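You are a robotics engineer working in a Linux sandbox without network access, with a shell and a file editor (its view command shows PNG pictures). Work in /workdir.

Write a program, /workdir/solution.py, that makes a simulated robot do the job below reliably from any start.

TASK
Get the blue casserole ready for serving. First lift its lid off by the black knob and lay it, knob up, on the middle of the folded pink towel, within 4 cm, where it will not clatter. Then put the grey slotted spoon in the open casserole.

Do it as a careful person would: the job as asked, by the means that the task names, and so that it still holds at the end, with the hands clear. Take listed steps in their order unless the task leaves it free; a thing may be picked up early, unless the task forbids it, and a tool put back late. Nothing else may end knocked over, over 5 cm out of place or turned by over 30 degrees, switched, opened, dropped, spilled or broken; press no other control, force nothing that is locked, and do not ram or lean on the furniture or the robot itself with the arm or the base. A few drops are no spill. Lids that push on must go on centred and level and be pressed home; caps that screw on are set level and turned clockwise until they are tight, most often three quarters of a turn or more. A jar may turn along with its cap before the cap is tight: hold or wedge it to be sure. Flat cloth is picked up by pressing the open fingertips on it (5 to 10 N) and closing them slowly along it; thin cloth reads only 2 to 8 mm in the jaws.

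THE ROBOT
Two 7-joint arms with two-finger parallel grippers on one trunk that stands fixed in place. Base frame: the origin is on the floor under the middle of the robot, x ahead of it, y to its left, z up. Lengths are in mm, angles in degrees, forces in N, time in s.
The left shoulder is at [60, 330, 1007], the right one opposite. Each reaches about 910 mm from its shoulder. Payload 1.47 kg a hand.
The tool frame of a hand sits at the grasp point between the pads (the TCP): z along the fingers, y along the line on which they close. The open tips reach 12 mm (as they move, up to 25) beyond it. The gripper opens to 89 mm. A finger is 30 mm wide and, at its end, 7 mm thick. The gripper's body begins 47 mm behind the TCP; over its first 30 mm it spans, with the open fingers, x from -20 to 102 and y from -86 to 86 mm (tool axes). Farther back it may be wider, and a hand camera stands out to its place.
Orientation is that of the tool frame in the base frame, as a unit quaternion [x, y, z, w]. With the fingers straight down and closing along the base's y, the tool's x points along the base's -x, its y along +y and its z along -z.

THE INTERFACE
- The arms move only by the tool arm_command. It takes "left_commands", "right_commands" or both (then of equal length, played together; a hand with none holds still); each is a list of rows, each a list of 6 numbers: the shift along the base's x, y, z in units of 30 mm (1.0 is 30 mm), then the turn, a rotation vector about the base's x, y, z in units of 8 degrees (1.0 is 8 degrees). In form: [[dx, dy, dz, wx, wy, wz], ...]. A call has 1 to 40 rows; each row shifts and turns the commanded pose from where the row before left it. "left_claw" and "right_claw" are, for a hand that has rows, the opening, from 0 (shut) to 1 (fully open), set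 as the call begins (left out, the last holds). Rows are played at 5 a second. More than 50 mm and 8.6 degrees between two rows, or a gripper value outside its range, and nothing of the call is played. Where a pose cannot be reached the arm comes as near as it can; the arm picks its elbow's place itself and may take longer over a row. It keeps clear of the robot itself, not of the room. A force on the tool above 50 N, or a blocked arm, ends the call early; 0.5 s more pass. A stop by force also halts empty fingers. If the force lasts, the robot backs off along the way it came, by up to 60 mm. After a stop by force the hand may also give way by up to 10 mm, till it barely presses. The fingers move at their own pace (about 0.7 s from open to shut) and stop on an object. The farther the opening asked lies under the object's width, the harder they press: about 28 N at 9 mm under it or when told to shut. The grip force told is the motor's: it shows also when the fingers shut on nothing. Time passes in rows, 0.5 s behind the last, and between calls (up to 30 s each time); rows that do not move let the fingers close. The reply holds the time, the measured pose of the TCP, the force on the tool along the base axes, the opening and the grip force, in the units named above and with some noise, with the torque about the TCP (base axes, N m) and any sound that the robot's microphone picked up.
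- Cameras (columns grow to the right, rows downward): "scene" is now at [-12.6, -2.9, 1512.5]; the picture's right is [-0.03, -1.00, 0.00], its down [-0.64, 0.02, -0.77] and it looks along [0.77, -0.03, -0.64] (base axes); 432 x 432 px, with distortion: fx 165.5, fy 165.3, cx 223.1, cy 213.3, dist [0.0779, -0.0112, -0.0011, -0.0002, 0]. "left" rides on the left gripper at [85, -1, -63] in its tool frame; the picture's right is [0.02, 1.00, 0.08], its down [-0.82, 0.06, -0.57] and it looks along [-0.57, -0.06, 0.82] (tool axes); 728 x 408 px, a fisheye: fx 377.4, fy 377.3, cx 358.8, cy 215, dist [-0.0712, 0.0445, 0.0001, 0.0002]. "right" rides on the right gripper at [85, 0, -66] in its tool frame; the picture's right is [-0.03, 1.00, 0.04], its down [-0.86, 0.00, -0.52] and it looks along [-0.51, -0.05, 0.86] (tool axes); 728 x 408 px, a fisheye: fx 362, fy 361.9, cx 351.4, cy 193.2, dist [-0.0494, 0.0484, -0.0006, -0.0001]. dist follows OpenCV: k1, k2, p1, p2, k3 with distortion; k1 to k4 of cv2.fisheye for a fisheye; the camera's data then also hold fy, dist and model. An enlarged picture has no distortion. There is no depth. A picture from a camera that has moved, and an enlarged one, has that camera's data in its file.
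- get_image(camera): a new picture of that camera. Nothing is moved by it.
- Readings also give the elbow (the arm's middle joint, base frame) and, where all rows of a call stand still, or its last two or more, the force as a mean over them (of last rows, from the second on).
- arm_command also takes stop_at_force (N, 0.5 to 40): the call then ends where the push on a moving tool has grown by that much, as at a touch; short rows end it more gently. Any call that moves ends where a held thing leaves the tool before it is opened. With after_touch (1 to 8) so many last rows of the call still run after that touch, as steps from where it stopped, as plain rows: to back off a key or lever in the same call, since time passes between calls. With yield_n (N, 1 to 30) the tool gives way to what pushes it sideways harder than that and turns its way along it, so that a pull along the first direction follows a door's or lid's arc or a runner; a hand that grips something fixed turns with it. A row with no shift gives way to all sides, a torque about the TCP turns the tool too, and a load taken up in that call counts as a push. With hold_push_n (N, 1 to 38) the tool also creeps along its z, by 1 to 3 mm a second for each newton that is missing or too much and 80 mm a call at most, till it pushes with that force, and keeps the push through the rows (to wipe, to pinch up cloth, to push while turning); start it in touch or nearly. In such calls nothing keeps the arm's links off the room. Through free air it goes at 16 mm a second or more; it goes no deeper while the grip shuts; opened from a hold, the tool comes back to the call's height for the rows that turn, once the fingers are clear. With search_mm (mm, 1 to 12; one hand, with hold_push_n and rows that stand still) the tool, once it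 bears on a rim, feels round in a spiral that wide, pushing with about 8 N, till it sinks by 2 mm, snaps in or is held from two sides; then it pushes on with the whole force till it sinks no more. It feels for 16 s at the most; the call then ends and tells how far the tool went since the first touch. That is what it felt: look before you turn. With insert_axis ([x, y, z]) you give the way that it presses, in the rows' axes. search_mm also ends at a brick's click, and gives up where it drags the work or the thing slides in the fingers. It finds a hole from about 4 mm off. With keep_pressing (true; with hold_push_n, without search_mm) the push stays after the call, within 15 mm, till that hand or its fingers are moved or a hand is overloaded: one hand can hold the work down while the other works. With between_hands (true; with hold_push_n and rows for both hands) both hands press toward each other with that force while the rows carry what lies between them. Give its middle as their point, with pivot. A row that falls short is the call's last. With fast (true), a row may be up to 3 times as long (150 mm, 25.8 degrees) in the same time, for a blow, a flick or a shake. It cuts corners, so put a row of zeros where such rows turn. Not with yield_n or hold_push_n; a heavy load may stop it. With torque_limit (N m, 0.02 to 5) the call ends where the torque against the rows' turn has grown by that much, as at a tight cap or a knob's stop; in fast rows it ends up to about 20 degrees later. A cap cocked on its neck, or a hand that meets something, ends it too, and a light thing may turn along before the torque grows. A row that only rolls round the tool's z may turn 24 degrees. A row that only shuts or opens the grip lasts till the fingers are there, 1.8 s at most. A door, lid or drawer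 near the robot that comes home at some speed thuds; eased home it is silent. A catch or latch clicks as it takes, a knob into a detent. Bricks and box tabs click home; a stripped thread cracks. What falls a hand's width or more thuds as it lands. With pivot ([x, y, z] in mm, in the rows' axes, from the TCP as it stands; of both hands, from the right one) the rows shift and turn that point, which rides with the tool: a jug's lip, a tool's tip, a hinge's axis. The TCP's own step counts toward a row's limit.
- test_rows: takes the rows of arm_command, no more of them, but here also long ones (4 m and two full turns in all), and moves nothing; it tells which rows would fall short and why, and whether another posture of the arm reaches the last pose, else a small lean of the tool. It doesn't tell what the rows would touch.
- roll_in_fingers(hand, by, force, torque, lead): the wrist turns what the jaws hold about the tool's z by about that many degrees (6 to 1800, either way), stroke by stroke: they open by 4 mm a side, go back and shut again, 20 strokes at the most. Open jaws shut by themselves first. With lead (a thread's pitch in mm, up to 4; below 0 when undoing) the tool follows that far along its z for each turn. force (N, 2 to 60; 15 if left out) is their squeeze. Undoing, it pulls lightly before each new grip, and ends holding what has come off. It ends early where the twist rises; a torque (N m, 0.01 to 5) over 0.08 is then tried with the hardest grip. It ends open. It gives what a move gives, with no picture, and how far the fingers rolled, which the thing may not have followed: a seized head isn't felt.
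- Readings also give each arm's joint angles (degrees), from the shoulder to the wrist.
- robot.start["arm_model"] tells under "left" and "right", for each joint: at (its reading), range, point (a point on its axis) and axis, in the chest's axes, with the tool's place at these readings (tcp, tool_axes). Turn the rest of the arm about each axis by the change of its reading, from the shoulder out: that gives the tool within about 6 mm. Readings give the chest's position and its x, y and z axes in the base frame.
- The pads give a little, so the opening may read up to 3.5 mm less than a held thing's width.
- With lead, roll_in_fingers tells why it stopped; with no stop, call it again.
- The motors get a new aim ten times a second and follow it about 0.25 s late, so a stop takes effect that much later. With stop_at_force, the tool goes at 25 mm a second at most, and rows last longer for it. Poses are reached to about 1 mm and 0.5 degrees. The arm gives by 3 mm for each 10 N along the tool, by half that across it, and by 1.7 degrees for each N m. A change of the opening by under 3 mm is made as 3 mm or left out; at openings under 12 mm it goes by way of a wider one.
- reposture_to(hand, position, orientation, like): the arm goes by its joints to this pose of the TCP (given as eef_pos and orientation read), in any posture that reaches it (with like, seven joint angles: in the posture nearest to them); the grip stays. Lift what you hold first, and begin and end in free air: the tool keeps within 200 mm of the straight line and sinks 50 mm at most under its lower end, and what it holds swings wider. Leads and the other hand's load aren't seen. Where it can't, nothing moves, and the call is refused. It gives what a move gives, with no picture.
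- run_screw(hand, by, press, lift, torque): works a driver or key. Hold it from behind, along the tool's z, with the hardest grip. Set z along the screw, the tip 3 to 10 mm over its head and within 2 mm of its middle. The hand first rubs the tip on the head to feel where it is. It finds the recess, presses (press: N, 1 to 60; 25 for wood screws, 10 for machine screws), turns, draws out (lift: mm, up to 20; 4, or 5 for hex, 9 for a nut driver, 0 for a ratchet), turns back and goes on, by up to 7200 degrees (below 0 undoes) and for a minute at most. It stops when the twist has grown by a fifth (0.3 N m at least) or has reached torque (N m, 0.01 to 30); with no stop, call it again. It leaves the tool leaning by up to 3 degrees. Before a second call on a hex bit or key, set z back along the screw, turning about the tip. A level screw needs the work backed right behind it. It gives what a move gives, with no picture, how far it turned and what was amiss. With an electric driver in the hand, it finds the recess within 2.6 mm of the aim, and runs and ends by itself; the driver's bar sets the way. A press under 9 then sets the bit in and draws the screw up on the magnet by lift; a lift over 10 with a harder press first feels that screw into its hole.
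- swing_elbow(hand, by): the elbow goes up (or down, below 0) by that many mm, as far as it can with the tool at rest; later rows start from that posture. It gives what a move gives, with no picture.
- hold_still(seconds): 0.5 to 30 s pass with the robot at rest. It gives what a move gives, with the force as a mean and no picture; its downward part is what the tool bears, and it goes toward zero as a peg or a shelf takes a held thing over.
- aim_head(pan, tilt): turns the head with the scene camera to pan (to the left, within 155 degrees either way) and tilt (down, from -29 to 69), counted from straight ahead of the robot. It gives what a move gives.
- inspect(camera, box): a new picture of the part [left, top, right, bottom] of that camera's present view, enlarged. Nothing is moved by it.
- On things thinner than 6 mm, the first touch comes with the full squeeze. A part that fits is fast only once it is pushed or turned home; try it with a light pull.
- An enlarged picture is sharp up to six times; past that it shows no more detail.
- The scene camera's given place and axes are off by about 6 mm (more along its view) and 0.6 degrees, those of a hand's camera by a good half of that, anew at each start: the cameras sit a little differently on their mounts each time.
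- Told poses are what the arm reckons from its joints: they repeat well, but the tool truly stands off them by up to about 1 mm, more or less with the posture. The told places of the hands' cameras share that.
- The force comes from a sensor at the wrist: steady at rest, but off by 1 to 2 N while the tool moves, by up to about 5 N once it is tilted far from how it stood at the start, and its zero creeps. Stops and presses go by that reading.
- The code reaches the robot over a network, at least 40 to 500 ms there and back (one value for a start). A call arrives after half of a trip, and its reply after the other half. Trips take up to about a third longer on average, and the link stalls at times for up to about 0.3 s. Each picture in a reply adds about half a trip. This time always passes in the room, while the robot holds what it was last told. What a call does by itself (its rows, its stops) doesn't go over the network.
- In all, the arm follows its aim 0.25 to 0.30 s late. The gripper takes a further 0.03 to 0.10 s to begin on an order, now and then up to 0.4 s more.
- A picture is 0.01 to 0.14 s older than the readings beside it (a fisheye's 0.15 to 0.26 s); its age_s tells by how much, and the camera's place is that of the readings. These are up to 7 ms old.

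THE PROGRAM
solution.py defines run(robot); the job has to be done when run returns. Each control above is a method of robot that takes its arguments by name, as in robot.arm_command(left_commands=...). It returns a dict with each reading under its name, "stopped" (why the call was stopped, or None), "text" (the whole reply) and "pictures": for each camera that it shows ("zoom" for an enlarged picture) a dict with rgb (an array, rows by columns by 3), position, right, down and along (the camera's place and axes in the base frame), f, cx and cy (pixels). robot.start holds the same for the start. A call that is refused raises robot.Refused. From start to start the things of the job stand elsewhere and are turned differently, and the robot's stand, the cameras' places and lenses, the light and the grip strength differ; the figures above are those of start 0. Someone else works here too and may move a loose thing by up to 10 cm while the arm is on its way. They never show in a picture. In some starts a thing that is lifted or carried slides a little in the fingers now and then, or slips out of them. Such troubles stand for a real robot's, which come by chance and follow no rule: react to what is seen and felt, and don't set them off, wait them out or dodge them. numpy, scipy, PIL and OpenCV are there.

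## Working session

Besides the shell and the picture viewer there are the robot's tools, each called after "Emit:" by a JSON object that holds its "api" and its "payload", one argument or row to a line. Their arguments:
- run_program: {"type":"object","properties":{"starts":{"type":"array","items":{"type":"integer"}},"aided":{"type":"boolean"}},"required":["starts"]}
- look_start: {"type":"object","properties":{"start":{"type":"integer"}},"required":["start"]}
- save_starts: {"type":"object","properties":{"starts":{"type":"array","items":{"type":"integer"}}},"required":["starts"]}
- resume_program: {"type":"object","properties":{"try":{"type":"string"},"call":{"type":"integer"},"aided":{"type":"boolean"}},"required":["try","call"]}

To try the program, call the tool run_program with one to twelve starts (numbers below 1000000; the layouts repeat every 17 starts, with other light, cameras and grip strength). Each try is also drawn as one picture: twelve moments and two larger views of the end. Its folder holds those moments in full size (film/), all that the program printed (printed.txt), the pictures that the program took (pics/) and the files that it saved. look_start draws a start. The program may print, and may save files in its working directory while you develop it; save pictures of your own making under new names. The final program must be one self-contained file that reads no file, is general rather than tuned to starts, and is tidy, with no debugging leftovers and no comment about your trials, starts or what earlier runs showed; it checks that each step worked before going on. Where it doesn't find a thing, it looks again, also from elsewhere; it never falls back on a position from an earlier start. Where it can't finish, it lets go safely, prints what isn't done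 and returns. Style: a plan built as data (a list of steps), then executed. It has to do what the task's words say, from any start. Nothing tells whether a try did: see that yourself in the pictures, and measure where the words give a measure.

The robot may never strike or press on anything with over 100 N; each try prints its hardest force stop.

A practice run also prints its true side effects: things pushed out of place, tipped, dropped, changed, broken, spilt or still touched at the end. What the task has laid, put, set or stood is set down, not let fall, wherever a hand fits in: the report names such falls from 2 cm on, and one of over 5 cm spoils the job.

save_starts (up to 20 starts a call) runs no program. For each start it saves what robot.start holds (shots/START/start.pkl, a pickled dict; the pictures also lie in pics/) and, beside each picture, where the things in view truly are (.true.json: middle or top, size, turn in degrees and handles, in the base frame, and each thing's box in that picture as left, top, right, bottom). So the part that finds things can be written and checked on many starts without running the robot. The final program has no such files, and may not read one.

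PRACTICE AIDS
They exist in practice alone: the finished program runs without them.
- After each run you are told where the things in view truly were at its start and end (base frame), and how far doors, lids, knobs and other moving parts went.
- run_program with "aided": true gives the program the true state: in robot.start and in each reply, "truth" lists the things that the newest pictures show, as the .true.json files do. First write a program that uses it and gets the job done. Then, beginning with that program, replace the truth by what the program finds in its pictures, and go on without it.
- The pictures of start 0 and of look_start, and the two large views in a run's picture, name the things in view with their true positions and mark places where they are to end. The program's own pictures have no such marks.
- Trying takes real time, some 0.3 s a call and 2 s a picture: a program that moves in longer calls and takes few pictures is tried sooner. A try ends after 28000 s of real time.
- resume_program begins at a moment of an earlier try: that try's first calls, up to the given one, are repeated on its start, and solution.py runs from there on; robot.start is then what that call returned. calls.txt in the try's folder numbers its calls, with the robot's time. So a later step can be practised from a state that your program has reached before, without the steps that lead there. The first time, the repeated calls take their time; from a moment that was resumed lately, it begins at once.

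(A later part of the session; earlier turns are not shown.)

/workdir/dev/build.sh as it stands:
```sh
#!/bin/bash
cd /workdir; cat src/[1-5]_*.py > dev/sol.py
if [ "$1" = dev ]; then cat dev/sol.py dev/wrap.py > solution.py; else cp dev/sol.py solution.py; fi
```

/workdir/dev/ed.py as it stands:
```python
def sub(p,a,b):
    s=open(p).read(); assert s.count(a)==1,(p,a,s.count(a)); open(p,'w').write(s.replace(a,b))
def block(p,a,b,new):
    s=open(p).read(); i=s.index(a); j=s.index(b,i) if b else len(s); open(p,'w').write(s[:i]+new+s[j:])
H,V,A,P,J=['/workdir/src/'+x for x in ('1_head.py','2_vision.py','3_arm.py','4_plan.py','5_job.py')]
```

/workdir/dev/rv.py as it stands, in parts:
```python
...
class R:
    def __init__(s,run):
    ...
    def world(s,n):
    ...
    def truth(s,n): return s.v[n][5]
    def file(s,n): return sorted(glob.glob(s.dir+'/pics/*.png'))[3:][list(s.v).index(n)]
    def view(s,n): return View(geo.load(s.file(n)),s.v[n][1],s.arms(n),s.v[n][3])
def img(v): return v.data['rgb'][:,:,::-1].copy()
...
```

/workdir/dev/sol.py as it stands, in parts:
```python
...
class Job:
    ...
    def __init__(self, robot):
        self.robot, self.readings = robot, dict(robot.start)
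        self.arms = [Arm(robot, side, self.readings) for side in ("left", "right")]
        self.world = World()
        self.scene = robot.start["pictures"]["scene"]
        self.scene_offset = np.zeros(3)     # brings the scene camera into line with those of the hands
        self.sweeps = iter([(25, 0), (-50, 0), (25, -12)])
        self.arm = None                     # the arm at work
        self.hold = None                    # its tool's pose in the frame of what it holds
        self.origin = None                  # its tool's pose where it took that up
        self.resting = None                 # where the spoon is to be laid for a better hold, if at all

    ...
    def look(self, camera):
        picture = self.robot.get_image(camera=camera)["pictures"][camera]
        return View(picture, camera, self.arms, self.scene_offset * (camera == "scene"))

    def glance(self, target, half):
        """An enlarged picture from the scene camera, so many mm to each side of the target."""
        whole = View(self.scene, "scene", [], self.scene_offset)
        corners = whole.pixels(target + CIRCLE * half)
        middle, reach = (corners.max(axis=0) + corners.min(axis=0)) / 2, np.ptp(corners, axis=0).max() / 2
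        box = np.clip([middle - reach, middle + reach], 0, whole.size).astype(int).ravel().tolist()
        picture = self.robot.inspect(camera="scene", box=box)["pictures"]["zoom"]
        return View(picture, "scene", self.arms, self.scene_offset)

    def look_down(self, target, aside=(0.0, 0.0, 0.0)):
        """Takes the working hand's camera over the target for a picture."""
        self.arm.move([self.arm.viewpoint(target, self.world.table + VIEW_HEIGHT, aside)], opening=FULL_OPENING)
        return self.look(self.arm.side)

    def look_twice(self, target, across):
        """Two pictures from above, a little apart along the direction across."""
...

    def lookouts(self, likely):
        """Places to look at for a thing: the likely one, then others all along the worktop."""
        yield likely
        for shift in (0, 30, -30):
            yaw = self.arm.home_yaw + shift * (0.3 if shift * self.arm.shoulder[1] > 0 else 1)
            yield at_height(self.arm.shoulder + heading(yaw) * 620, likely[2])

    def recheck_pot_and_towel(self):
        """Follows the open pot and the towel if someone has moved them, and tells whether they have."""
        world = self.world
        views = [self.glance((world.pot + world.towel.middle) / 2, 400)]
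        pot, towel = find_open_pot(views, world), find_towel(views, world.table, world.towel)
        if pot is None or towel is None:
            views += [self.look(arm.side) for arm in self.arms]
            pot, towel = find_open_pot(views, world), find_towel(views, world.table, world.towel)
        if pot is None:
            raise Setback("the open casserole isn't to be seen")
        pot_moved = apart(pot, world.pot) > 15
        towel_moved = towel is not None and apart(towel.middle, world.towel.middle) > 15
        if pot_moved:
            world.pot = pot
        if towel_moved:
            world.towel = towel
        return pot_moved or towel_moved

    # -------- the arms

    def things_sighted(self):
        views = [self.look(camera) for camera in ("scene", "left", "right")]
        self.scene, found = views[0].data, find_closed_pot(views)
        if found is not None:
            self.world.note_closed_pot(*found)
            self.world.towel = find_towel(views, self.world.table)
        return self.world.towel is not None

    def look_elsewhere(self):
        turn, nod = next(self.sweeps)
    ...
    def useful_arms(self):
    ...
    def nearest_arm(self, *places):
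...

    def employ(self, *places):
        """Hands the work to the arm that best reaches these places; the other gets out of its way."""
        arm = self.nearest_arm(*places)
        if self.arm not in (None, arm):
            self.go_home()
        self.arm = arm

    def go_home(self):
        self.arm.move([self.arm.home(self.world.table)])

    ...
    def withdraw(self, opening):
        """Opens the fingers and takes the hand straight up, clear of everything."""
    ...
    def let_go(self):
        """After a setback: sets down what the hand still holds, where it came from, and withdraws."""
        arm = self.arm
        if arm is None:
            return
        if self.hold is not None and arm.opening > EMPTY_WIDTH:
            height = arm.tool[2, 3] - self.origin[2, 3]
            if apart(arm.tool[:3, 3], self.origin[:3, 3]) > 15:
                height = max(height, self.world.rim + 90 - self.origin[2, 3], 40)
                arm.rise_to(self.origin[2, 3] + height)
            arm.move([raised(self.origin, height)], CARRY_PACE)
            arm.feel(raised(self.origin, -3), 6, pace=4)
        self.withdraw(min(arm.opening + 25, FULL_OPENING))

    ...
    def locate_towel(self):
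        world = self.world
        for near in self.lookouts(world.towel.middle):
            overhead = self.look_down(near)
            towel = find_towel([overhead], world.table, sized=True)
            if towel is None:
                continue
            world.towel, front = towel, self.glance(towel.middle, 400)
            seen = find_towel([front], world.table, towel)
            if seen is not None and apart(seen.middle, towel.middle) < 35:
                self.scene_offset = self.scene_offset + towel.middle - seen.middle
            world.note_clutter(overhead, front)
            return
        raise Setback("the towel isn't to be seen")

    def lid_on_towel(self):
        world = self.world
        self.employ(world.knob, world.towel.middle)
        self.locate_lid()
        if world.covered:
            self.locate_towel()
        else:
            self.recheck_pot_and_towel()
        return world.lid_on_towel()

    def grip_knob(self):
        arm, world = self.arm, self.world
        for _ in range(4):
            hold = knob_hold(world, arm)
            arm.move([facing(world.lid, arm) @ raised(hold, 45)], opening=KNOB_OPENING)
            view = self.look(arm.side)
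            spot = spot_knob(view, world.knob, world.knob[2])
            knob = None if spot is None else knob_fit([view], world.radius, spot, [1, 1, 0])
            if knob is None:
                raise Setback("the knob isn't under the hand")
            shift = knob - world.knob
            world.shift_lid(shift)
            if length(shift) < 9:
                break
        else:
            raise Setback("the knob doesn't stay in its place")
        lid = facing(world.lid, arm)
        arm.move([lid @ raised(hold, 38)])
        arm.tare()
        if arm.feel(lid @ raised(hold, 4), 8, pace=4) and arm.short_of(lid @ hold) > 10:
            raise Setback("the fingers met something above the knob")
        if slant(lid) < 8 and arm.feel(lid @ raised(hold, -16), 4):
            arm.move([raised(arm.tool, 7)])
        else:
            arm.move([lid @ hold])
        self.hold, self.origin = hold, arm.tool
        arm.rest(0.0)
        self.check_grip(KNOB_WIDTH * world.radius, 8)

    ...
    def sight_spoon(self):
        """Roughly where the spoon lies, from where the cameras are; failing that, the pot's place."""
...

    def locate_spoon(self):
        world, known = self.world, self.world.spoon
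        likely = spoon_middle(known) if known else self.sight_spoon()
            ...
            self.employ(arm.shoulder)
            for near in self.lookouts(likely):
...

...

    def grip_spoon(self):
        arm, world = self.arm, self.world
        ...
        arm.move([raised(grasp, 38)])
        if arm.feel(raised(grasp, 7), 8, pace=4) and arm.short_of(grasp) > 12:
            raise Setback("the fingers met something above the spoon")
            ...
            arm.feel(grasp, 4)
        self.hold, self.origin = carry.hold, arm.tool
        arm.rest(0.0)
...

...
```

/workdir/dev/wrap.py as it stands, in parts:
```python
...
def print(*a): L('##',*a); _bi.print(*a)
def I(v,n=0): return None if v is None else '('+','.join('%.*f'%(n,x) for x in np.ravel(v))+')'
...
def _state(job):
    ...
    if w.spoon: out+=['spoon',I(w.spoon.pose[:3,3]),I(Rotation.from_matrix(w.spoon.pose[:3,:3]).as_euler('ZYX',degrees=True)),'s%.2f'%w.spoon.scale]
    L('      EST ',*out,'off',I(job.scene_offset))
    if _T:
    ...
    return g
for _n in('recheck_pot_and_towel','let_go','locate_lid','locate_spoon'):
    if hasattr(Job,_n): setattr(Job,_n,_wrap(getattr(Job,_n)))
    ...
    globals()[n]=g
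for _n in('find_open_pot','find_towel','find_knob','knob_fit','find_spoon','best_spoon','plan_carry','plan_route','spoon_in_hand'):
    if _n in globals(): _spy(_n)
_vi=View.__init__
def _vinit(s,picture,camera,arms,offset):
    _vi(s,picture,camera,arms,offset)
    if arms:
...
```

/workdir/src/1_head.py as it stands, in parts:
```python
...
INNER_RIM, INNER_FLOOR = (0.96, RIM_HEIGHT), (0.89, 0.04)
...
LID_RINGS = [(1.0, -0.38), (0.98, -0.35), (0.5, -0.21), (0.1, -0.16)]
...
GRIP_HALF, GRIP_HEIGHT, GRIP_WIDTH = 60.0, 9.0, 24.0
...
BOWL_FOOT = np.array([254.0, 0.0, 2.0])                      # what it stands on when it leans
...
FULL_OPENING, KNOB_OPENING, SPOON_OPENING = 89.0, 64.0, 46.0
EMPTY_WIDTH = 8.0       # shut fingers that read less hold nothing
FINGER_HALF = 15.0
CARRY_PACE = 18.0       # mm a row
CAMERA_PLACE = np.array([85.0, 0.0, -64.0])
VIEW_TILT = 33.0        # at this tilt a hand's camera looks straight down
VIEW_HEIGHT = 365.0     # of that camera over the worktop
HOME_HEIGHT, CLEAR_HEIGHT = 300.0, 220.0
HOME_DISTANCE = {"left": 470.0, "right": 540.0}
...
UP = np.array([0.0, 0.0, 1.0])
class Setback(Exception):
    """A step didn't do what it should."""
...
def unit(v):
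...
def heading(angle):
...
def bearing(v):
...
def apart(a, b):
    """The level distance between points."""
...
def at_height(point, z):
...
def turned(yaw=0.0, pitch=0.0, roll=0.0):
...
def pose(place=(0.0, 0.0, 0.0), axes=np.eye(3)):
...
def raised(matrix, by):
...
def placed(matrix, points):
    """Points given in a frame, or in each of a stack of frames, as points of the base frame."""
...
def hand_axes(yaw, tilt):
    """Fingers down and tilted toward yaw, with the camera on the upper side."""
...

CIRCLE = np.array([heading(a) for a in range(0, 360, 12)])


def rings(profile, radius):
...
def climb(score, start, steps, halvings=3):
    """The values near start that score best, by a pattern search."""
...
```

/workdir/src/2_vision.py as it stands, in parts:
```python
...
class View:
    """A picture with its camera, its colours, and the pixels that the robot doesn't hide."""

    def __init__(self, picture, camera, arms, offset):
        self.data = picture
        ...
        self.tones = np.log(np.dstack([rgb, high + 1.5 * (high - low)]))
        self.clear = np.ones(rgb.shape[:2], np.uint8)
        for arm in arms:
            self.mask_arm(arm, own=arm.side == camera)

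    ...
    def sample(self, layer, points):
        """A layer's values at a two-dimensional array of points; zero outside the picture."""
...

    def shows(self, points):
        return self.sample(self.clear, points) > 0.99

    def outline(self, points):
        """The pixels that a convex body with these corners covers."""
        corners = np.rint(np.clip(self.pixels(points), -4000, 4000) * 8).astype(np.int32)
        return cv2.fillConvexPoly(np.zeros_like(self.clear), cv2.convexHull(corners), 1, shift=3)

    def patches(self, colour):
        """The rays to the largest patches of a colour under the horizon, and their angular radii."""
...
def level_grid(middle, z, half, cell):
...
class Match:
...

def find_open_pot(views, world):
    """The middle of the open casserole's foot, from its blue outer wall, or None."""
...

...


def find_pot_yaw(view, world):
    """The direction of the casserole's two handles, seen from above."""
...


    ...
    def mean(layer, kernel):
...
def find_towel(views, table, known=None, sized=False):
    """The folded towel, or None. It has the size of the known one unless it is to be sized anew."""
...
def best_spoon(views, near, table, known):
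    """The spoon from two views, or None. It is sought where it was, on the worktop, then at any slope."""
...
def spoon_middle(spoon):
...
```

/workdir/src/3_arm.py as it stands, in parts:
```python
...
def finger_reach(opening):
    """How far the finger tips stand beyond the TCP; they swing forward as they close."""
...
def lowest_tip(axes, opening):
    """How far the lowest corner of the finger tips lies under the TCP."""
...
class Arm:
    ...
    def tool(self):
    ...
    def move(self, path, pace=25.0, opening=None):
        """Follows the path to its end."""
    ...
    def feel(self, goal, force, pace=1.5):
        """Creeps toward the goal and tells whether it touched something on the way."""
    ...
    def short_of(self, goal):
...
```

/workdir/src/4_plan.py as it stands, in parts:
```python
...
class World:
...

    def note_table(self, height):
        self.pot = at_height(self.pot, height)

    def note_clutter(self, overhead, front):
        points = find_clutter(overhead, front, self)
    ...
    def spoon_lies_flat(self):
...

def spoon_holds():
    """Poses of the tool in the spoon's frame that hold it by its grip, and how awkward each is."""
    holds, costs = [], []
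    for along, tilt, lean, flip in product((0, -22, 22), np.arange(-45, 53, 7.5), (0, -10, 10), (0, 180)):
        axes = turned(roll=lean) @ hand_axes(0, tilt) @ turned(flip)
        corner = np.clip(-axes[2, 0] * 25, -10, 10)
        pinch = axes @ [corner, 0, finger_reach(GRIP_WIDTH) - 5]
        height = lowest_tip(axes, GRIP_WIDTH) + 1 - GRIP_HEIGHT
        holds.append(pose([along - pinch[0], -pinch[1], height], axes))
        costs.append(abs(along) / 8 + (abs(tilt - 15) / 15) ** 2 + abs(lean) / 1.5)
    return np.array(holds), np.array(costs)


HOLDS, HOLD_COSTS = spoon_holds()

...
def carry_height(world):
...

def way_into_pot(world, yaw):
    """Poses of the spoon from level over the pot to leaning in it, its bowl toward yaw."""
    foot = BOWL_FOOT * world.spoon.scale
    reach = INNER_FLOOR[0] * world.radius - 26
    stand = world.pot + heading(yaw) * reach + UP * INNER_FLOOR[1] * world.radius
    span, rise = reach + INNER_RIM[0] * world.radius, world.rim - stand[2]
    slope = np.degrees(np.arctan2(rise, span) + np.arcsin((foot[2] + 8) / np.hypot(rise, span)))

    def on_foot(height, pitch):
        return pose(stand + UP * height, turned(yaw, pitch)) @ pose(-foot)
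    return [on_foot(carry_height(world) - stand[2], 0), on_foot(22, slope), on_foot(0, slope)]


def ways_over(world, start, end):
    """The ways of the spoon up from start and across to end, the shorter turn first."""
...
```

View /workdir/dev/m1.png

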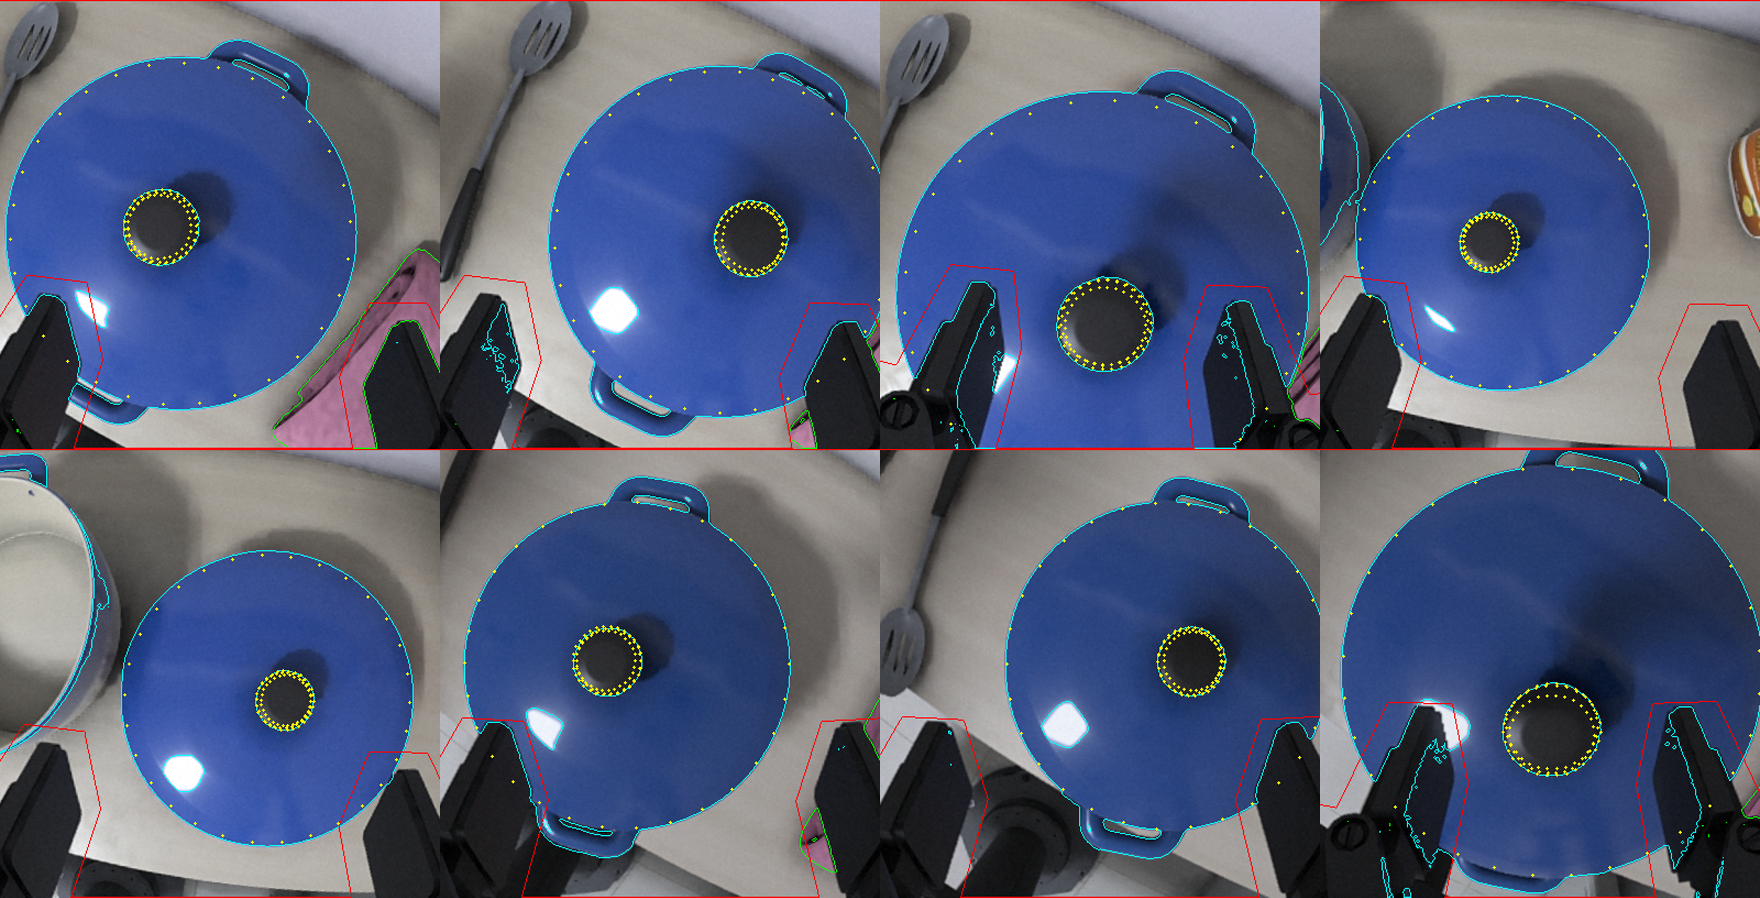

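```bash
cd /workdir/dev; cat > t7.py <<'E'
from rv import *
import time
RIM=np.array([heading(a) for a in range(0,360,6)])
def rim_scores(view,world,middles,gap):
    lid = placed(world.lid, rings(LID_RINGS + [(1.0, -0.47), (1.0, -0.3)], world.radius * 1.08))
    free = view.clear * (1 - view.outline(lid))
    inner, top, outer = (view.sample(view.tones[...,:3], middles[:,None] + RIM*(0.98*world.radius+d)) for d in (-gap,0,gap))
    c=np.tanh((np.abs(top-inner).max(axis=-1)+np.abs(top-outer).max(axis=-1))/0.4)
    shown=view.sample(free,middles[:,None]+RIM*world.radius)>0.99
    return np.where(shown,c,0.25).mean(axis=1), (c*shown).sum(1)/np.maximum(shown.sum(1),1), shown.mean(1)
ims=[]
for run in sys.argv[1:]:
  r=R(run)
  for n in list(r.v)[8:44]:
    v=r.view(n); w=r.world(n); T=r.truth(n); t0=time.time()
    g=level_grid(w.pot,w.rim,120,4.0).reshape(-1,3)
    s=rim_scores(v,w,g,4)[0]; b=g[np.argmax(s)]; second=s[apart(g,b)>25].max()
    b=climb(lambda m:rim_scores(v,w,m[None],3)[0][0],b,[2,2,4*(r.v[n][1]!='scene')],2)
    print(run,n,r.v[n][1],b-at_height(T['casserole']['centre'],T['casserole']['foot_top_z'][1]),'%.2f vs %.2f'%(s.max(),second),np.ravel(rim_scores(v,w,b[None],3)).round(2).tolist(),'%.2f'%(time.time()-t0))
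E
python3 t7.py 007_start6 007_start0
```

```text
007_start6 24 scene [-90.9   1.5   8.4] 0.42 vs 0.38 [0.37, 0.45, 0.62] 0.14
007_start6 26 scene [ 9.9 -4.7  8.4] 0.73 vs 0.38 [0.66, 0.66, 1.0] 0.12
007_start6 37 right [ 2.4 -0.7  8.4] 0.88 vs 0.45 [0.86, 0.86, 1.0] 0.21
007_start6 39 right [ 2.4 -2.2  7.4] 0.84 vs 0.41 [0.86, 0.89, 0.95] 0.24
007_start6 40 scene [ 9.4 -5.2  8.4] 0.72 vs 0.36 [0.65, 0.65, 1.0] 0.10
007_start6 41 left [0.9 7.3 8.4] 0.47 vs 0.42 [0.47, 0.98, 0.3] 0.19
007_start6 42 right [ 2.9 -1.2  6.4] 0.84 vs 0.41 [0.85, 0.88, 0.95] 0.17
007_start6 43 scene [10.4 -5.2  8.4] 0.66 vs 0.35 [0.59, 0.59, 1.0] 0.10
007_start6 46 left [2.4 3.3 2.4] 0.62 vs 0.42 [0.69, 0.91, 0.67] 0.31
007_start6 48 left [-0.6  5.8  8.4] 0.72 vs 0.47 [0.7, 0.84, 0.75] 0.20
007_start6 49 scene [11.4 -3.2  8.4] 0.76 vs 0.37 [0.73, 0.73, 1.0] 0.12
007_start6 50 scene [11.4 -3.7  8.4] 0.70 vs 0.35 [0.69, 0.69, 1.0] 0.11
007_start6 52 left [-96.1  24.8   8.4] 0.38 vs 0.34 [0.36, 1.0, 0.15] 0.17
007_start6 56 left [2.9 3.8 4.4] 0.64 vs 0.41 [0.7, 0.91, 0.68] 0.24
007_start6 58 left [-0.1  7.3  8.4] 0.70 vs 0.47 [0.7, 0.84, 0.75] 0.22
007_start6 60 left [-0.1  5.3  8.4] 0.62 vs 0.45 [0.63, 0.98, 0.52] 0.19
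007_start6 62 left [-1.1  7.8  8.4] 0.47 vs 0.40 [0.47, 0.99, 0.3] 0.20
007_start6 64 left [-7.6 99.8  7.4] 0.40 vs 0.37 [0.38, 0.51, 0.5] 0.25
007_start6 66 left [-30.1 115.3   8.4] 0.36 vs 0.35 [0.34, 0.52, 0.33] 0.22
007_start6 67 scene [ 9.9 -5.2  8.4] 0.72 vs 0.41 [0.66, 0.66, 1.0] 0.09
007_start6 68 scene [10.9 -4.2  8.4] 0.67 vs 0.40 [0.61, 0.61, 1.0] 0.11
007_start6 70 left [-20.1  86.8   4.4] 0.35 vs 0.34 [0.33, 0.64, 0.22] 0.16
007_start6 74 left [2.9 2.8 3.4] 0.56 vs 0.48 [0.6, 0.95, 0.5] 0.22
007_start6 76 left [2.4 2.8 2.4] 0.56 vs 0.45 [0.6, 0.96, 0.5] 0.33
007_start6 77 scene [11.4 -3.7  8.4] 0.75 vs 0.40 [0.73, 0.73, 1.0] 0.12
007_start6 78 scene [11.4 -3.7  8.4] 0.68 vs 0.38 [0.66, 0.66, 1.0] 0.13
007_start6 80 left [-82.6  38.8   9.4] 0.35 vs 0.35 [0.35, 0.99, 0.13] 0.19
007_start6 87 left [ 4.4  2.8 -0.4] 0.56 vs 0.40 [0.55, 0.86, 0.5] 0.20
007_start6 88 scene [22.9 -6.2 -0.4] 0.59 vs 0.44 [0.56, 0.64, 0.78] 0.10
007_start6 90 left [3.9 0.8 1.6] 0.53 vs 0.40 [0.52, 0.88, 0.43] 0.22
007_start6 92 left [3.9 2.3 0.6] 0.53 vs 0.41 [0.52, 0.91, 0.42] 0.20
007_start6 96 left [ 4.9 -0.7 -0.4] 0.69 vs 0.44 [0.69, 0.75, 0.87] 0.20
007_start6 98 left [ 5.9  1.8 -0.4] 0.64 vs 0.45 [0.65, 0.83, 0.7] 0.19
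007_start6 99 scene [23.4 -6.2 -0.4] 0.67 vs 0.40 [0.64, 0.64, 1.0] 0.11
007_start6 100 scene [23.4 -6.2 -0.4] 0.64 vs 0.39 [0.59, 0.59, 1.0] 0.12
007_start6 102 left [2.4 2.3 1.6] 0.52 vs 0.39 [0.54, 0.85, 0.48] 0.20
007_start0 24 scene [-72.9  -4.4  -0.3] 0.46 vs 0.43 [0.42, 0.54, 0.57] 0.11
007_start0 26 scene [ 4.6  4.1 -0.3] 0.69 vs 0.43 [0.64, 0.64, 1.0] 0.12
007_start0 35 right [ 4.1  0.6 -0.3] 0.64 vs 0.39 [0.64, 0.92, 0.58] 0.20
007_start0 37 right [ 3.6  0.1 -0.3] 0.69 vs 0.43 [0.68, 0.91, 0.65] 0.24
007_start0 38 scene [ 5.1  4.1 -0.3] 0.69 vs 0.43 [0.63, 0.63, 1.0] 0.13
007_start0 39 left [ 3.1 -7.9 -0.3] 0.67 vs 0.47 [0.67, 0.93, 0.62] 0.23
007_start0 40 right [ 3.6  0.1 -0.3] 0.69 vs 0.43 [0.68, 0.91, 0.65] 0.25
007_start0 41 scene [ 7.6  3.6 -0.3] 0.61 vs 0.41 [0.56, 0.56, 1.0] 0.12
007_start0 44 left [ 1.1 -5.4 -0.3] 0.75 vs 0.40 [0.78, 0.91, 0.8] 0.21
007_start0 46 left [ 0.6 -4.4  0.7] 0.68 vs 0.50 [0.7, 0.93, 0.67] 0.20
007_start0 47 scene [ 4.6  4.1 -0.3] 0.68 vs 0.42 [0.63, 0.63, 1.0] 0.13
007_start0 48 scene [ 4.6  4.1 -0.3] 0.63 vs 0.41 [0.59, 0.59, 1.0] 0.11
007_start0 50 left [-52.9 101.6  -0.3] 0.28 vs 0.27 [0.28, 1.0, 0.03] 0.16
007_start0 60 left [ 3.1 -3.9  1.7] 0.77 vs 0.40 [0.77, 0.9, 0.8] 0.21
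007_start0 62 left [ 0.1 -2.4  1.7] 0.70 vs 0.50 [0.7, 0.93, 0.67] 0.19
007_start0 63 scene [2.6 4.1 1.7] 0.70 vs 0.42 [0.65, 0.65, 1.0] 0.15
007_start0 64 scene [5.1 3.6 1.7] 0.63 vs 0.40 [0.59, 0.59, 1.0] 0.10
007_start0 66 left [ 57.1 117.6   7.7] 0.28 vs 0.28 [0.27, 0.56, 0.05] 0.19
007_start0 76 left [ 3.1 -4.4  1.8] 0.76 vs 0.41 [0.76, 0.91, 0.78] 0.16
007_start0 78 left [-0.9 -6.4  1.8] 0.71 vs 0.50 [0.7, 0.93, 0.67] 0.16
007_start0 79 scene [5.1 4.1 1.8] 0.70 vs 0.42 [0.64, 0.64, 1.0] 0.11
007_start0 80 scene [6.1 3.6 1.8] 0.64 vs 0.41 [0.59, 0.59, 1.0] 0.12
007_start0 82 left [-42.9  95.6   1.8] 0.28 vs 0.27 [0.26, 1.0, 0.02] 0.18
007_start0 89 left [21.6 29.6 -2.4] 0.39 vs 0.38 [0.39, 0.76, 0.27] 0.21
007_start0 90 scene [1.6 7.1 1.6] 0.68 vs 0.44 [0.62, 0.62, 1.0] 0.17
007_start0 92 left [-107.9   25.1    1.6] 0.34 vs 0.34 [0.34, 0.84, 0.15] 0.26
007_start0 94 left [-73.9  25.6  -2.4] 0.33 vs 0.32 [0.34, 0.75, 0.18] 0.26
007_start0 98 left [ 3.1 -1.9  1.6] 0.77 vs 0.44 [0.78, 0.84, 0.9] 0.21
007_start0 100 left [ 1.6 -0.9  1.6] 0.74 vs 0.47 [0.8, 0.9, 0.85] 0.24
007_start0 101 scene [5.6 4.6 1.6] 0.69 vs 0.44 [0.62, 0.62, 1.0] 0.12
007_start0 104 right [ 3.1 -1.9  1.6] 0.61 vs 0.44 [0.6, 0.85, 0.58] 0.17
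007_start0 106 right [ 6.1 -8.4  1.6] 0.56 vs 0.41 [0.5, 0.64, 0.65] 0.22
007_start0 107 scene [4.6 5.1 1.6] 0.68 vs 0.44 [0.64, 0.64, 1.0] 0.12
```

```bash
cd /workdir/dev; python3 - <<'E'
from ed import *
sub(H,"VIEW_HEIGHT = 365.0 ","VIEW_HEIGHT = 410.0 ")
sub(H,"HOME_HEIGHT, CLEAR_HEIGHT = 300.0, 220.0","HOME_HEIGHT, CLEAR_HEIGHT = 310.0, 230.0")
sub(H,"CIRCLE = np.array([heading(a) for a in range(0, 360, 12)])","CIRCLE = np.array([heading(a) for a in range(0, 360, 12)])\nFINE_CIRCLE = np.array([heading(a) for a in range(0, 360, 6)])")
block(V,"def find_open_pot","def find_pot_yaw",'''def find_open_pot(view, world):
    """The middle of the open casserole's foot, from the line of its rim, or None."""
    lid = placed(world.lid, rings(LID_RINGS + [(1.0, -0.47), (1.0, -0.3)], world.radius * 1.08))
    free = (view.clear * (1 - view.outline(lid))).astype(np.float32)

    def scores(middles, gap):
        inner, top, outer = (view.sample(view.tones, middles[:, None] + FINE_CIRCLE * (0.98 * world.radius + out))[..., :3]
                             for out in (-gap, 0, gap))
        contrast = np.tanh((np.abs(top - inner).max(axis=-1) + np.abs(top - outer).max(axis=-1)) / 0.4)
        shown = view.sample(free, middles[:, None] + FINE_CIRCLE * world.radius) > 0.99
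        return np.where(shown, contrast, 0.25).mean(axis=1)
    guesses = level_grid(world.pot, world.rim, 120, 4.0).reshape(-1, 3)
    rough = scores(guesses, 4)
    if rough.max() < 0.52:
        return None
    return at_height(climb(lambda middle: scores(middle[None], 3)[0], guesses[np.argmax(rough)], [2, 2, 0], 1), world.table)


''')
sub(V,"        self.clear = np.ones(rgb.shape[:2], np.uint8)\n","        self.clear = np.ones(rgb.shape[:2], np.uint8)\n        self.world = world\n")
sub(V,"def __init__(self, picture, camera, arms, offset):","def __init__(self, picture, camera, arms, offset, world):")
block(V,"    def shows(self","    def outline",'''    def shows(self, points):
        """Whether points are in the picture, hidden neither by the robot nor by the casserole's wall."""
        world = self.world
        to_rim = np.clip((world.rim - points[..., 2:]) / (self.place[2] - points[..., 2:]), 0, 1)
        inside = [apart(points + (self.place - points) * to_rim * share, world.pot) < world.radius * (0.94 + 0.06 * share)
                  for share in (0, 0.5, 1)]
        return (self.sample(self.clear, points) > 0.99) & (inside[0] == inside[1]) & (inside[0] == inside[2])

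''')
# holds without lean
block(P,"def spoon_holds","HOLDS, HOLD_COSTS",'''def spoon_holds():
    """Poses of the tool in the spoon's frame that hold it by its grip, and how awkward each is."""
    holds, costs = [], []
    for along, tilt, flip in product((0, -20, 20), np.arange(-45, 53, 7.5), (0, 180)):
        axes = hand_axes(0, tilt) @ turned(flip)
        pinch = axes @ [np.clip(-axes[2, 0] * 25, -10, 10), 0, finger_reach(GRIP_WIDTH) - 5]
        holds.append(pose([along - pinch[0], 0, lowest_tip(axes, GRIP_WIDTH) + 1 - GRIP_HEIGHT], axes))
        costs.append(abs(along) / 8 + (abs(tilt - 15) / 15) ** 2)
    return np.array(holds), np.array(costs)


''')
block(P,"def way_into_pot","def ways_over",'''def way_into_pot(world, yaw):
    """Poses of the spoon from level over the pot to leaning in it, its bowl toward yaw."""
    foot = BOWL_FOOT * world.spoon.scale
    reach = INNER_FLOOR[0] * world.radius - 32
    stand = world.pot + heading(yaw) * reach + UP * INNER_FLOOR[1] * world.radius
    span, rise = reach + INNER_RIM[0] * world.radius, world.rim - stand[2]
    slope = np.degrees(np.arctan2(rise, span) + np.arcsin((foot[2] + 8) / np.hypot(rise, span)))

    def on_foot(back, height, pitch):
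        return pose(stand - heading(yaw) * back + UP * height, turned(yaw, pitch)) @ pose(-foot)
    return [on_foot(20, carry_height(world) - stand[2], 0), on_foot(0, 22, slope), on_foot(0, 0, slope)]


''')
block(P,"    def note_table","    def note_clutter",'''    def shift_heights(self, by):
        self.pot, self.lid = self.pot + UP * by, raised(self.lid, by)
        self.towel = self.towel._replace(middle=self.towel.middle + UP * by)

''')
s=open(J).read()
s=s.replace("self.scene_offset = np.zeros(3)     # brings the scene camera into line with those of the hands","self.offsets = {camera: np.zeros(3) for camera in (\"scene\", \"left\", \"right\")}   # from their told places")
s=s.replace('return View(picture, camera, self.arms, self.scene_offset * (camera == "scene"))','return View(picture, camera, self.arms, self.offsets[camera], self.world)')
s=s.replace('View(self.scene, "scene", [], self.scene_offset)','View(self.scene, "scene", [], self.offsets["scene"], self.world)')
s=s.replace('View(picture, "scene", self.arms, self.scene_offset)','View(picture, "scene", self.arms, self.offsets["scene"], self.world)')
s=s.replace('self.scene_offset = self.scene_offset + towel.middle - seen.middle','self.offsets["scene"] += towel.middle - seen.middle')
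open(J,'w').write(s)
block(J,"    def lookouts","    # -------- the arms",'''    def lookouts(self, likely):
        """Places to look at for a thing: the likely one, then others along the worktop."""
        outward = unit((likely - self.arm.shoulder) * [1, 1, 0])
        ahead = at_height(self.arm.shoulder + heading(self.arm.home_yaw) * 620, likely[2])
        return [likely, likely - 90 * outward, likely + 90 * outward, at_height(self.world.pot, likely[2]), ahead]

    def pot_moved(self, views):
        """Follows the open pot, by the first view that shows it, and tells whether someone has moved it."""
        world = self.world
        for view in views:
            foot = find_open_pot(view, world)
            if foot is not None:
                moved = apart(foot, world.pot) > 18
                if moved:
                    world.pot = foot
                    world.pot_yaw = find_pot_yaw(view, world)
                return moved
        return False

    def towel_moved(self, front):
        """Follows the towel, and tells whether someone has moved it."""
        world = self.world
        towel = (find_towel([front], world.table, world.towel)
                 or find_towel([front] + [self.look(arm.side) for arm in self.arms], world.table, world.towel))
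        if towel is None:
            raise Setback("the towel isn't to be seen")
        moved = apart(towel.middle, world.towel.middle) > 15
        if moved:
            world.towel = towel
        return moved

    def pot_or_towel_moved(self):
        front = self.glance((self.world.pot + self.world.towel.middle) / 2, 400)
        return self.pot_moved([front]) | self.towel_moved(front)

''')
s=open(J).read().replace("self.recheck_pot_and_towel()","self.pot_or_towel_moved()"); open(J,'w').write(s)
block(J,"        if arm.feel(lid @ raised(hold, 4), 8","        self.hold, self.origin = hold",'''        if arm.feel(lid @ raised(hold, 6), 8, pace=4) and arm.short_of(lid @ hold) > 12:
            raise Setback("the fingers met something above the knob")
        if not world.covered:
            arm.feel(lid @ hold, 4)
        elif arm.feel(lid @ raised(hold, -28), 4):
            self.correct_heights(arm.tool[2, 3] + DOME_GAP - (lid @ hold)[2, 3])
            arm.move([raised(arm.tool, DOME_GAP)])
        else:
            raise Setback("the fingers didn't meet the lid")
''')
sub(J,"    def grip_knob(self):",'''    def correct_heights(self, by):
        """A touch has shown that things stand so much higher than the working hand's camera made them."""
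        self.world.shift_heights(by)
        for camera in ("scene", self.arm.side):
            self.offsets[camera] += UP * by

    def grip_knob(self):''')
sub(H,"FINGER_HALF = 15.0\n","FINGER_HALF = 15.0\nDOME_GAP = 7.0          # between the finger tips and the lid as they begin to close on the knob\n")
block(J,"    def locate_spoon","    def grip_spoon",'''    def spoon_from_above(self, near):
        """Looks down at a place and notes the spoon if it shows. Returns the views if it did."""
        world = self.world
        views = self.look_twice(near, bearing(near - self.arm.shoulder) + 90)
        self.pot_moved(views)
        spoon = best_spoon(views, near, world.table, world.spoon)
        if spoon is None:
            return None
        world.spoon = spoon
        return views

    def locate_spoon(self):
        world = self.world
        likely = spoon_middle(world.spoon) if world.spoon else self.sight_spoon()
        first = self.arm if world.spoon else self.nearest_arm(likely)
        for arm in sorted(self.useful_arms(), key=lambda arm: arm is not first):
            self.employ(arm)
            for near in self.lookouts(likely):
                views = self.spoon_from_above(near)
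                if views and apart(spoon_middle(world.spoon), near) > 110:
                    self.employ(self.nearest_arm(spoon_middle(world.spoon)))
                    views = self.spoon_from_above(spoon_middle(world.spoon))
                if views:
                    return views
        raise Setback("the spoon isn't to be seen")

    def spoon_in_pot(self):
        world = self.world
        views = self.locate_spoon()
        if world.spoon_in_pot():
            return True
        world.note_clutter(views[1], self.glance(spoon_middle(world.spoon), 450))
        if world.spoon_lies_flat():
            seen = world.spoon.pose
            flat = pose(at_height(seen[:3, 3], world.table + GRIP_HEIGHT), turned(bearing(seen[:3, 0])))
            self.offsets[self.arm.side] += (flat - seen)[:3, 3]
            world.spoon = world.spoon._replace(pose=flat)
        return False

''')
block(J,"    def employ","    def go_home",'''    def employ(self, arm):
        """Hands the work to this arm; the other gets out of its way."""
        if self.arm not in (None, arm):
            self.go_home()
        self.arm = arm

''')
sub(J,"self.employ(world.knob, world.towel.middle)","self.employ(self.nearest_arm(world.knob, world.towel.middle))")
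block(J,"        if arm.feel(raised(grasp, 7), 8","        self.hold, self.origin = carry.hold",'''        if arm.feel(raised(grasp, 6), 6, pace=4):
            raise Setback("the fingers met something above the spoon")
        if not world.spoon_lies_flat():
            arm.feel(raised(grasp, -6), 4)
        elif arm.feel(raised(grasp, -14), 4):
            arm.move([raised(arm.tool, 2.5)])
''')
sub(J,"""            self.look(self.arm.side)
            if not self.pot_or_towel_moved():""","""            if not self.pot_moved([self.look(self.arm.side), self.glance(self.world.pot, 300)]):""")
sub(J,"""            arm.feel(raised(self.origin, -3), 6, pace=4)
        self.withdraw(min(arm.opening + 25, FULL_OPENING))""","""            arm.feel(raised(self.origin, -3), 6, pace=4)
        self.withdraw(arm.opening if self.hold is None else min(arm.opening + 22, FULL_OPENING))""")
W='wrap.py'
sub(W,"def _vinit(s,picture,camera,arms,offset):\n    _vi(s,picture,camera,arms,offset)","def _vinit(s,picture,camera,arms,offset,world):\n    _vi(s,picture,camera,arms,offset,world)")
sub(W,"I(job.scene_offset)","*[I(o) for o in job.offsets.values()]")
sub(W,"('recheck_pot_and_towel','let_go','locate_lid','locate_spoon')","('let_go',)")
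sub(W,"'find_knob','knob_fit'","'knob_fit'")
sub('rv.py',"s.v[n][3])","s.v[n][3],s.world(n))")
E
./build.sh dev; python3 -c "import sol"
```

```text
(no output)
```

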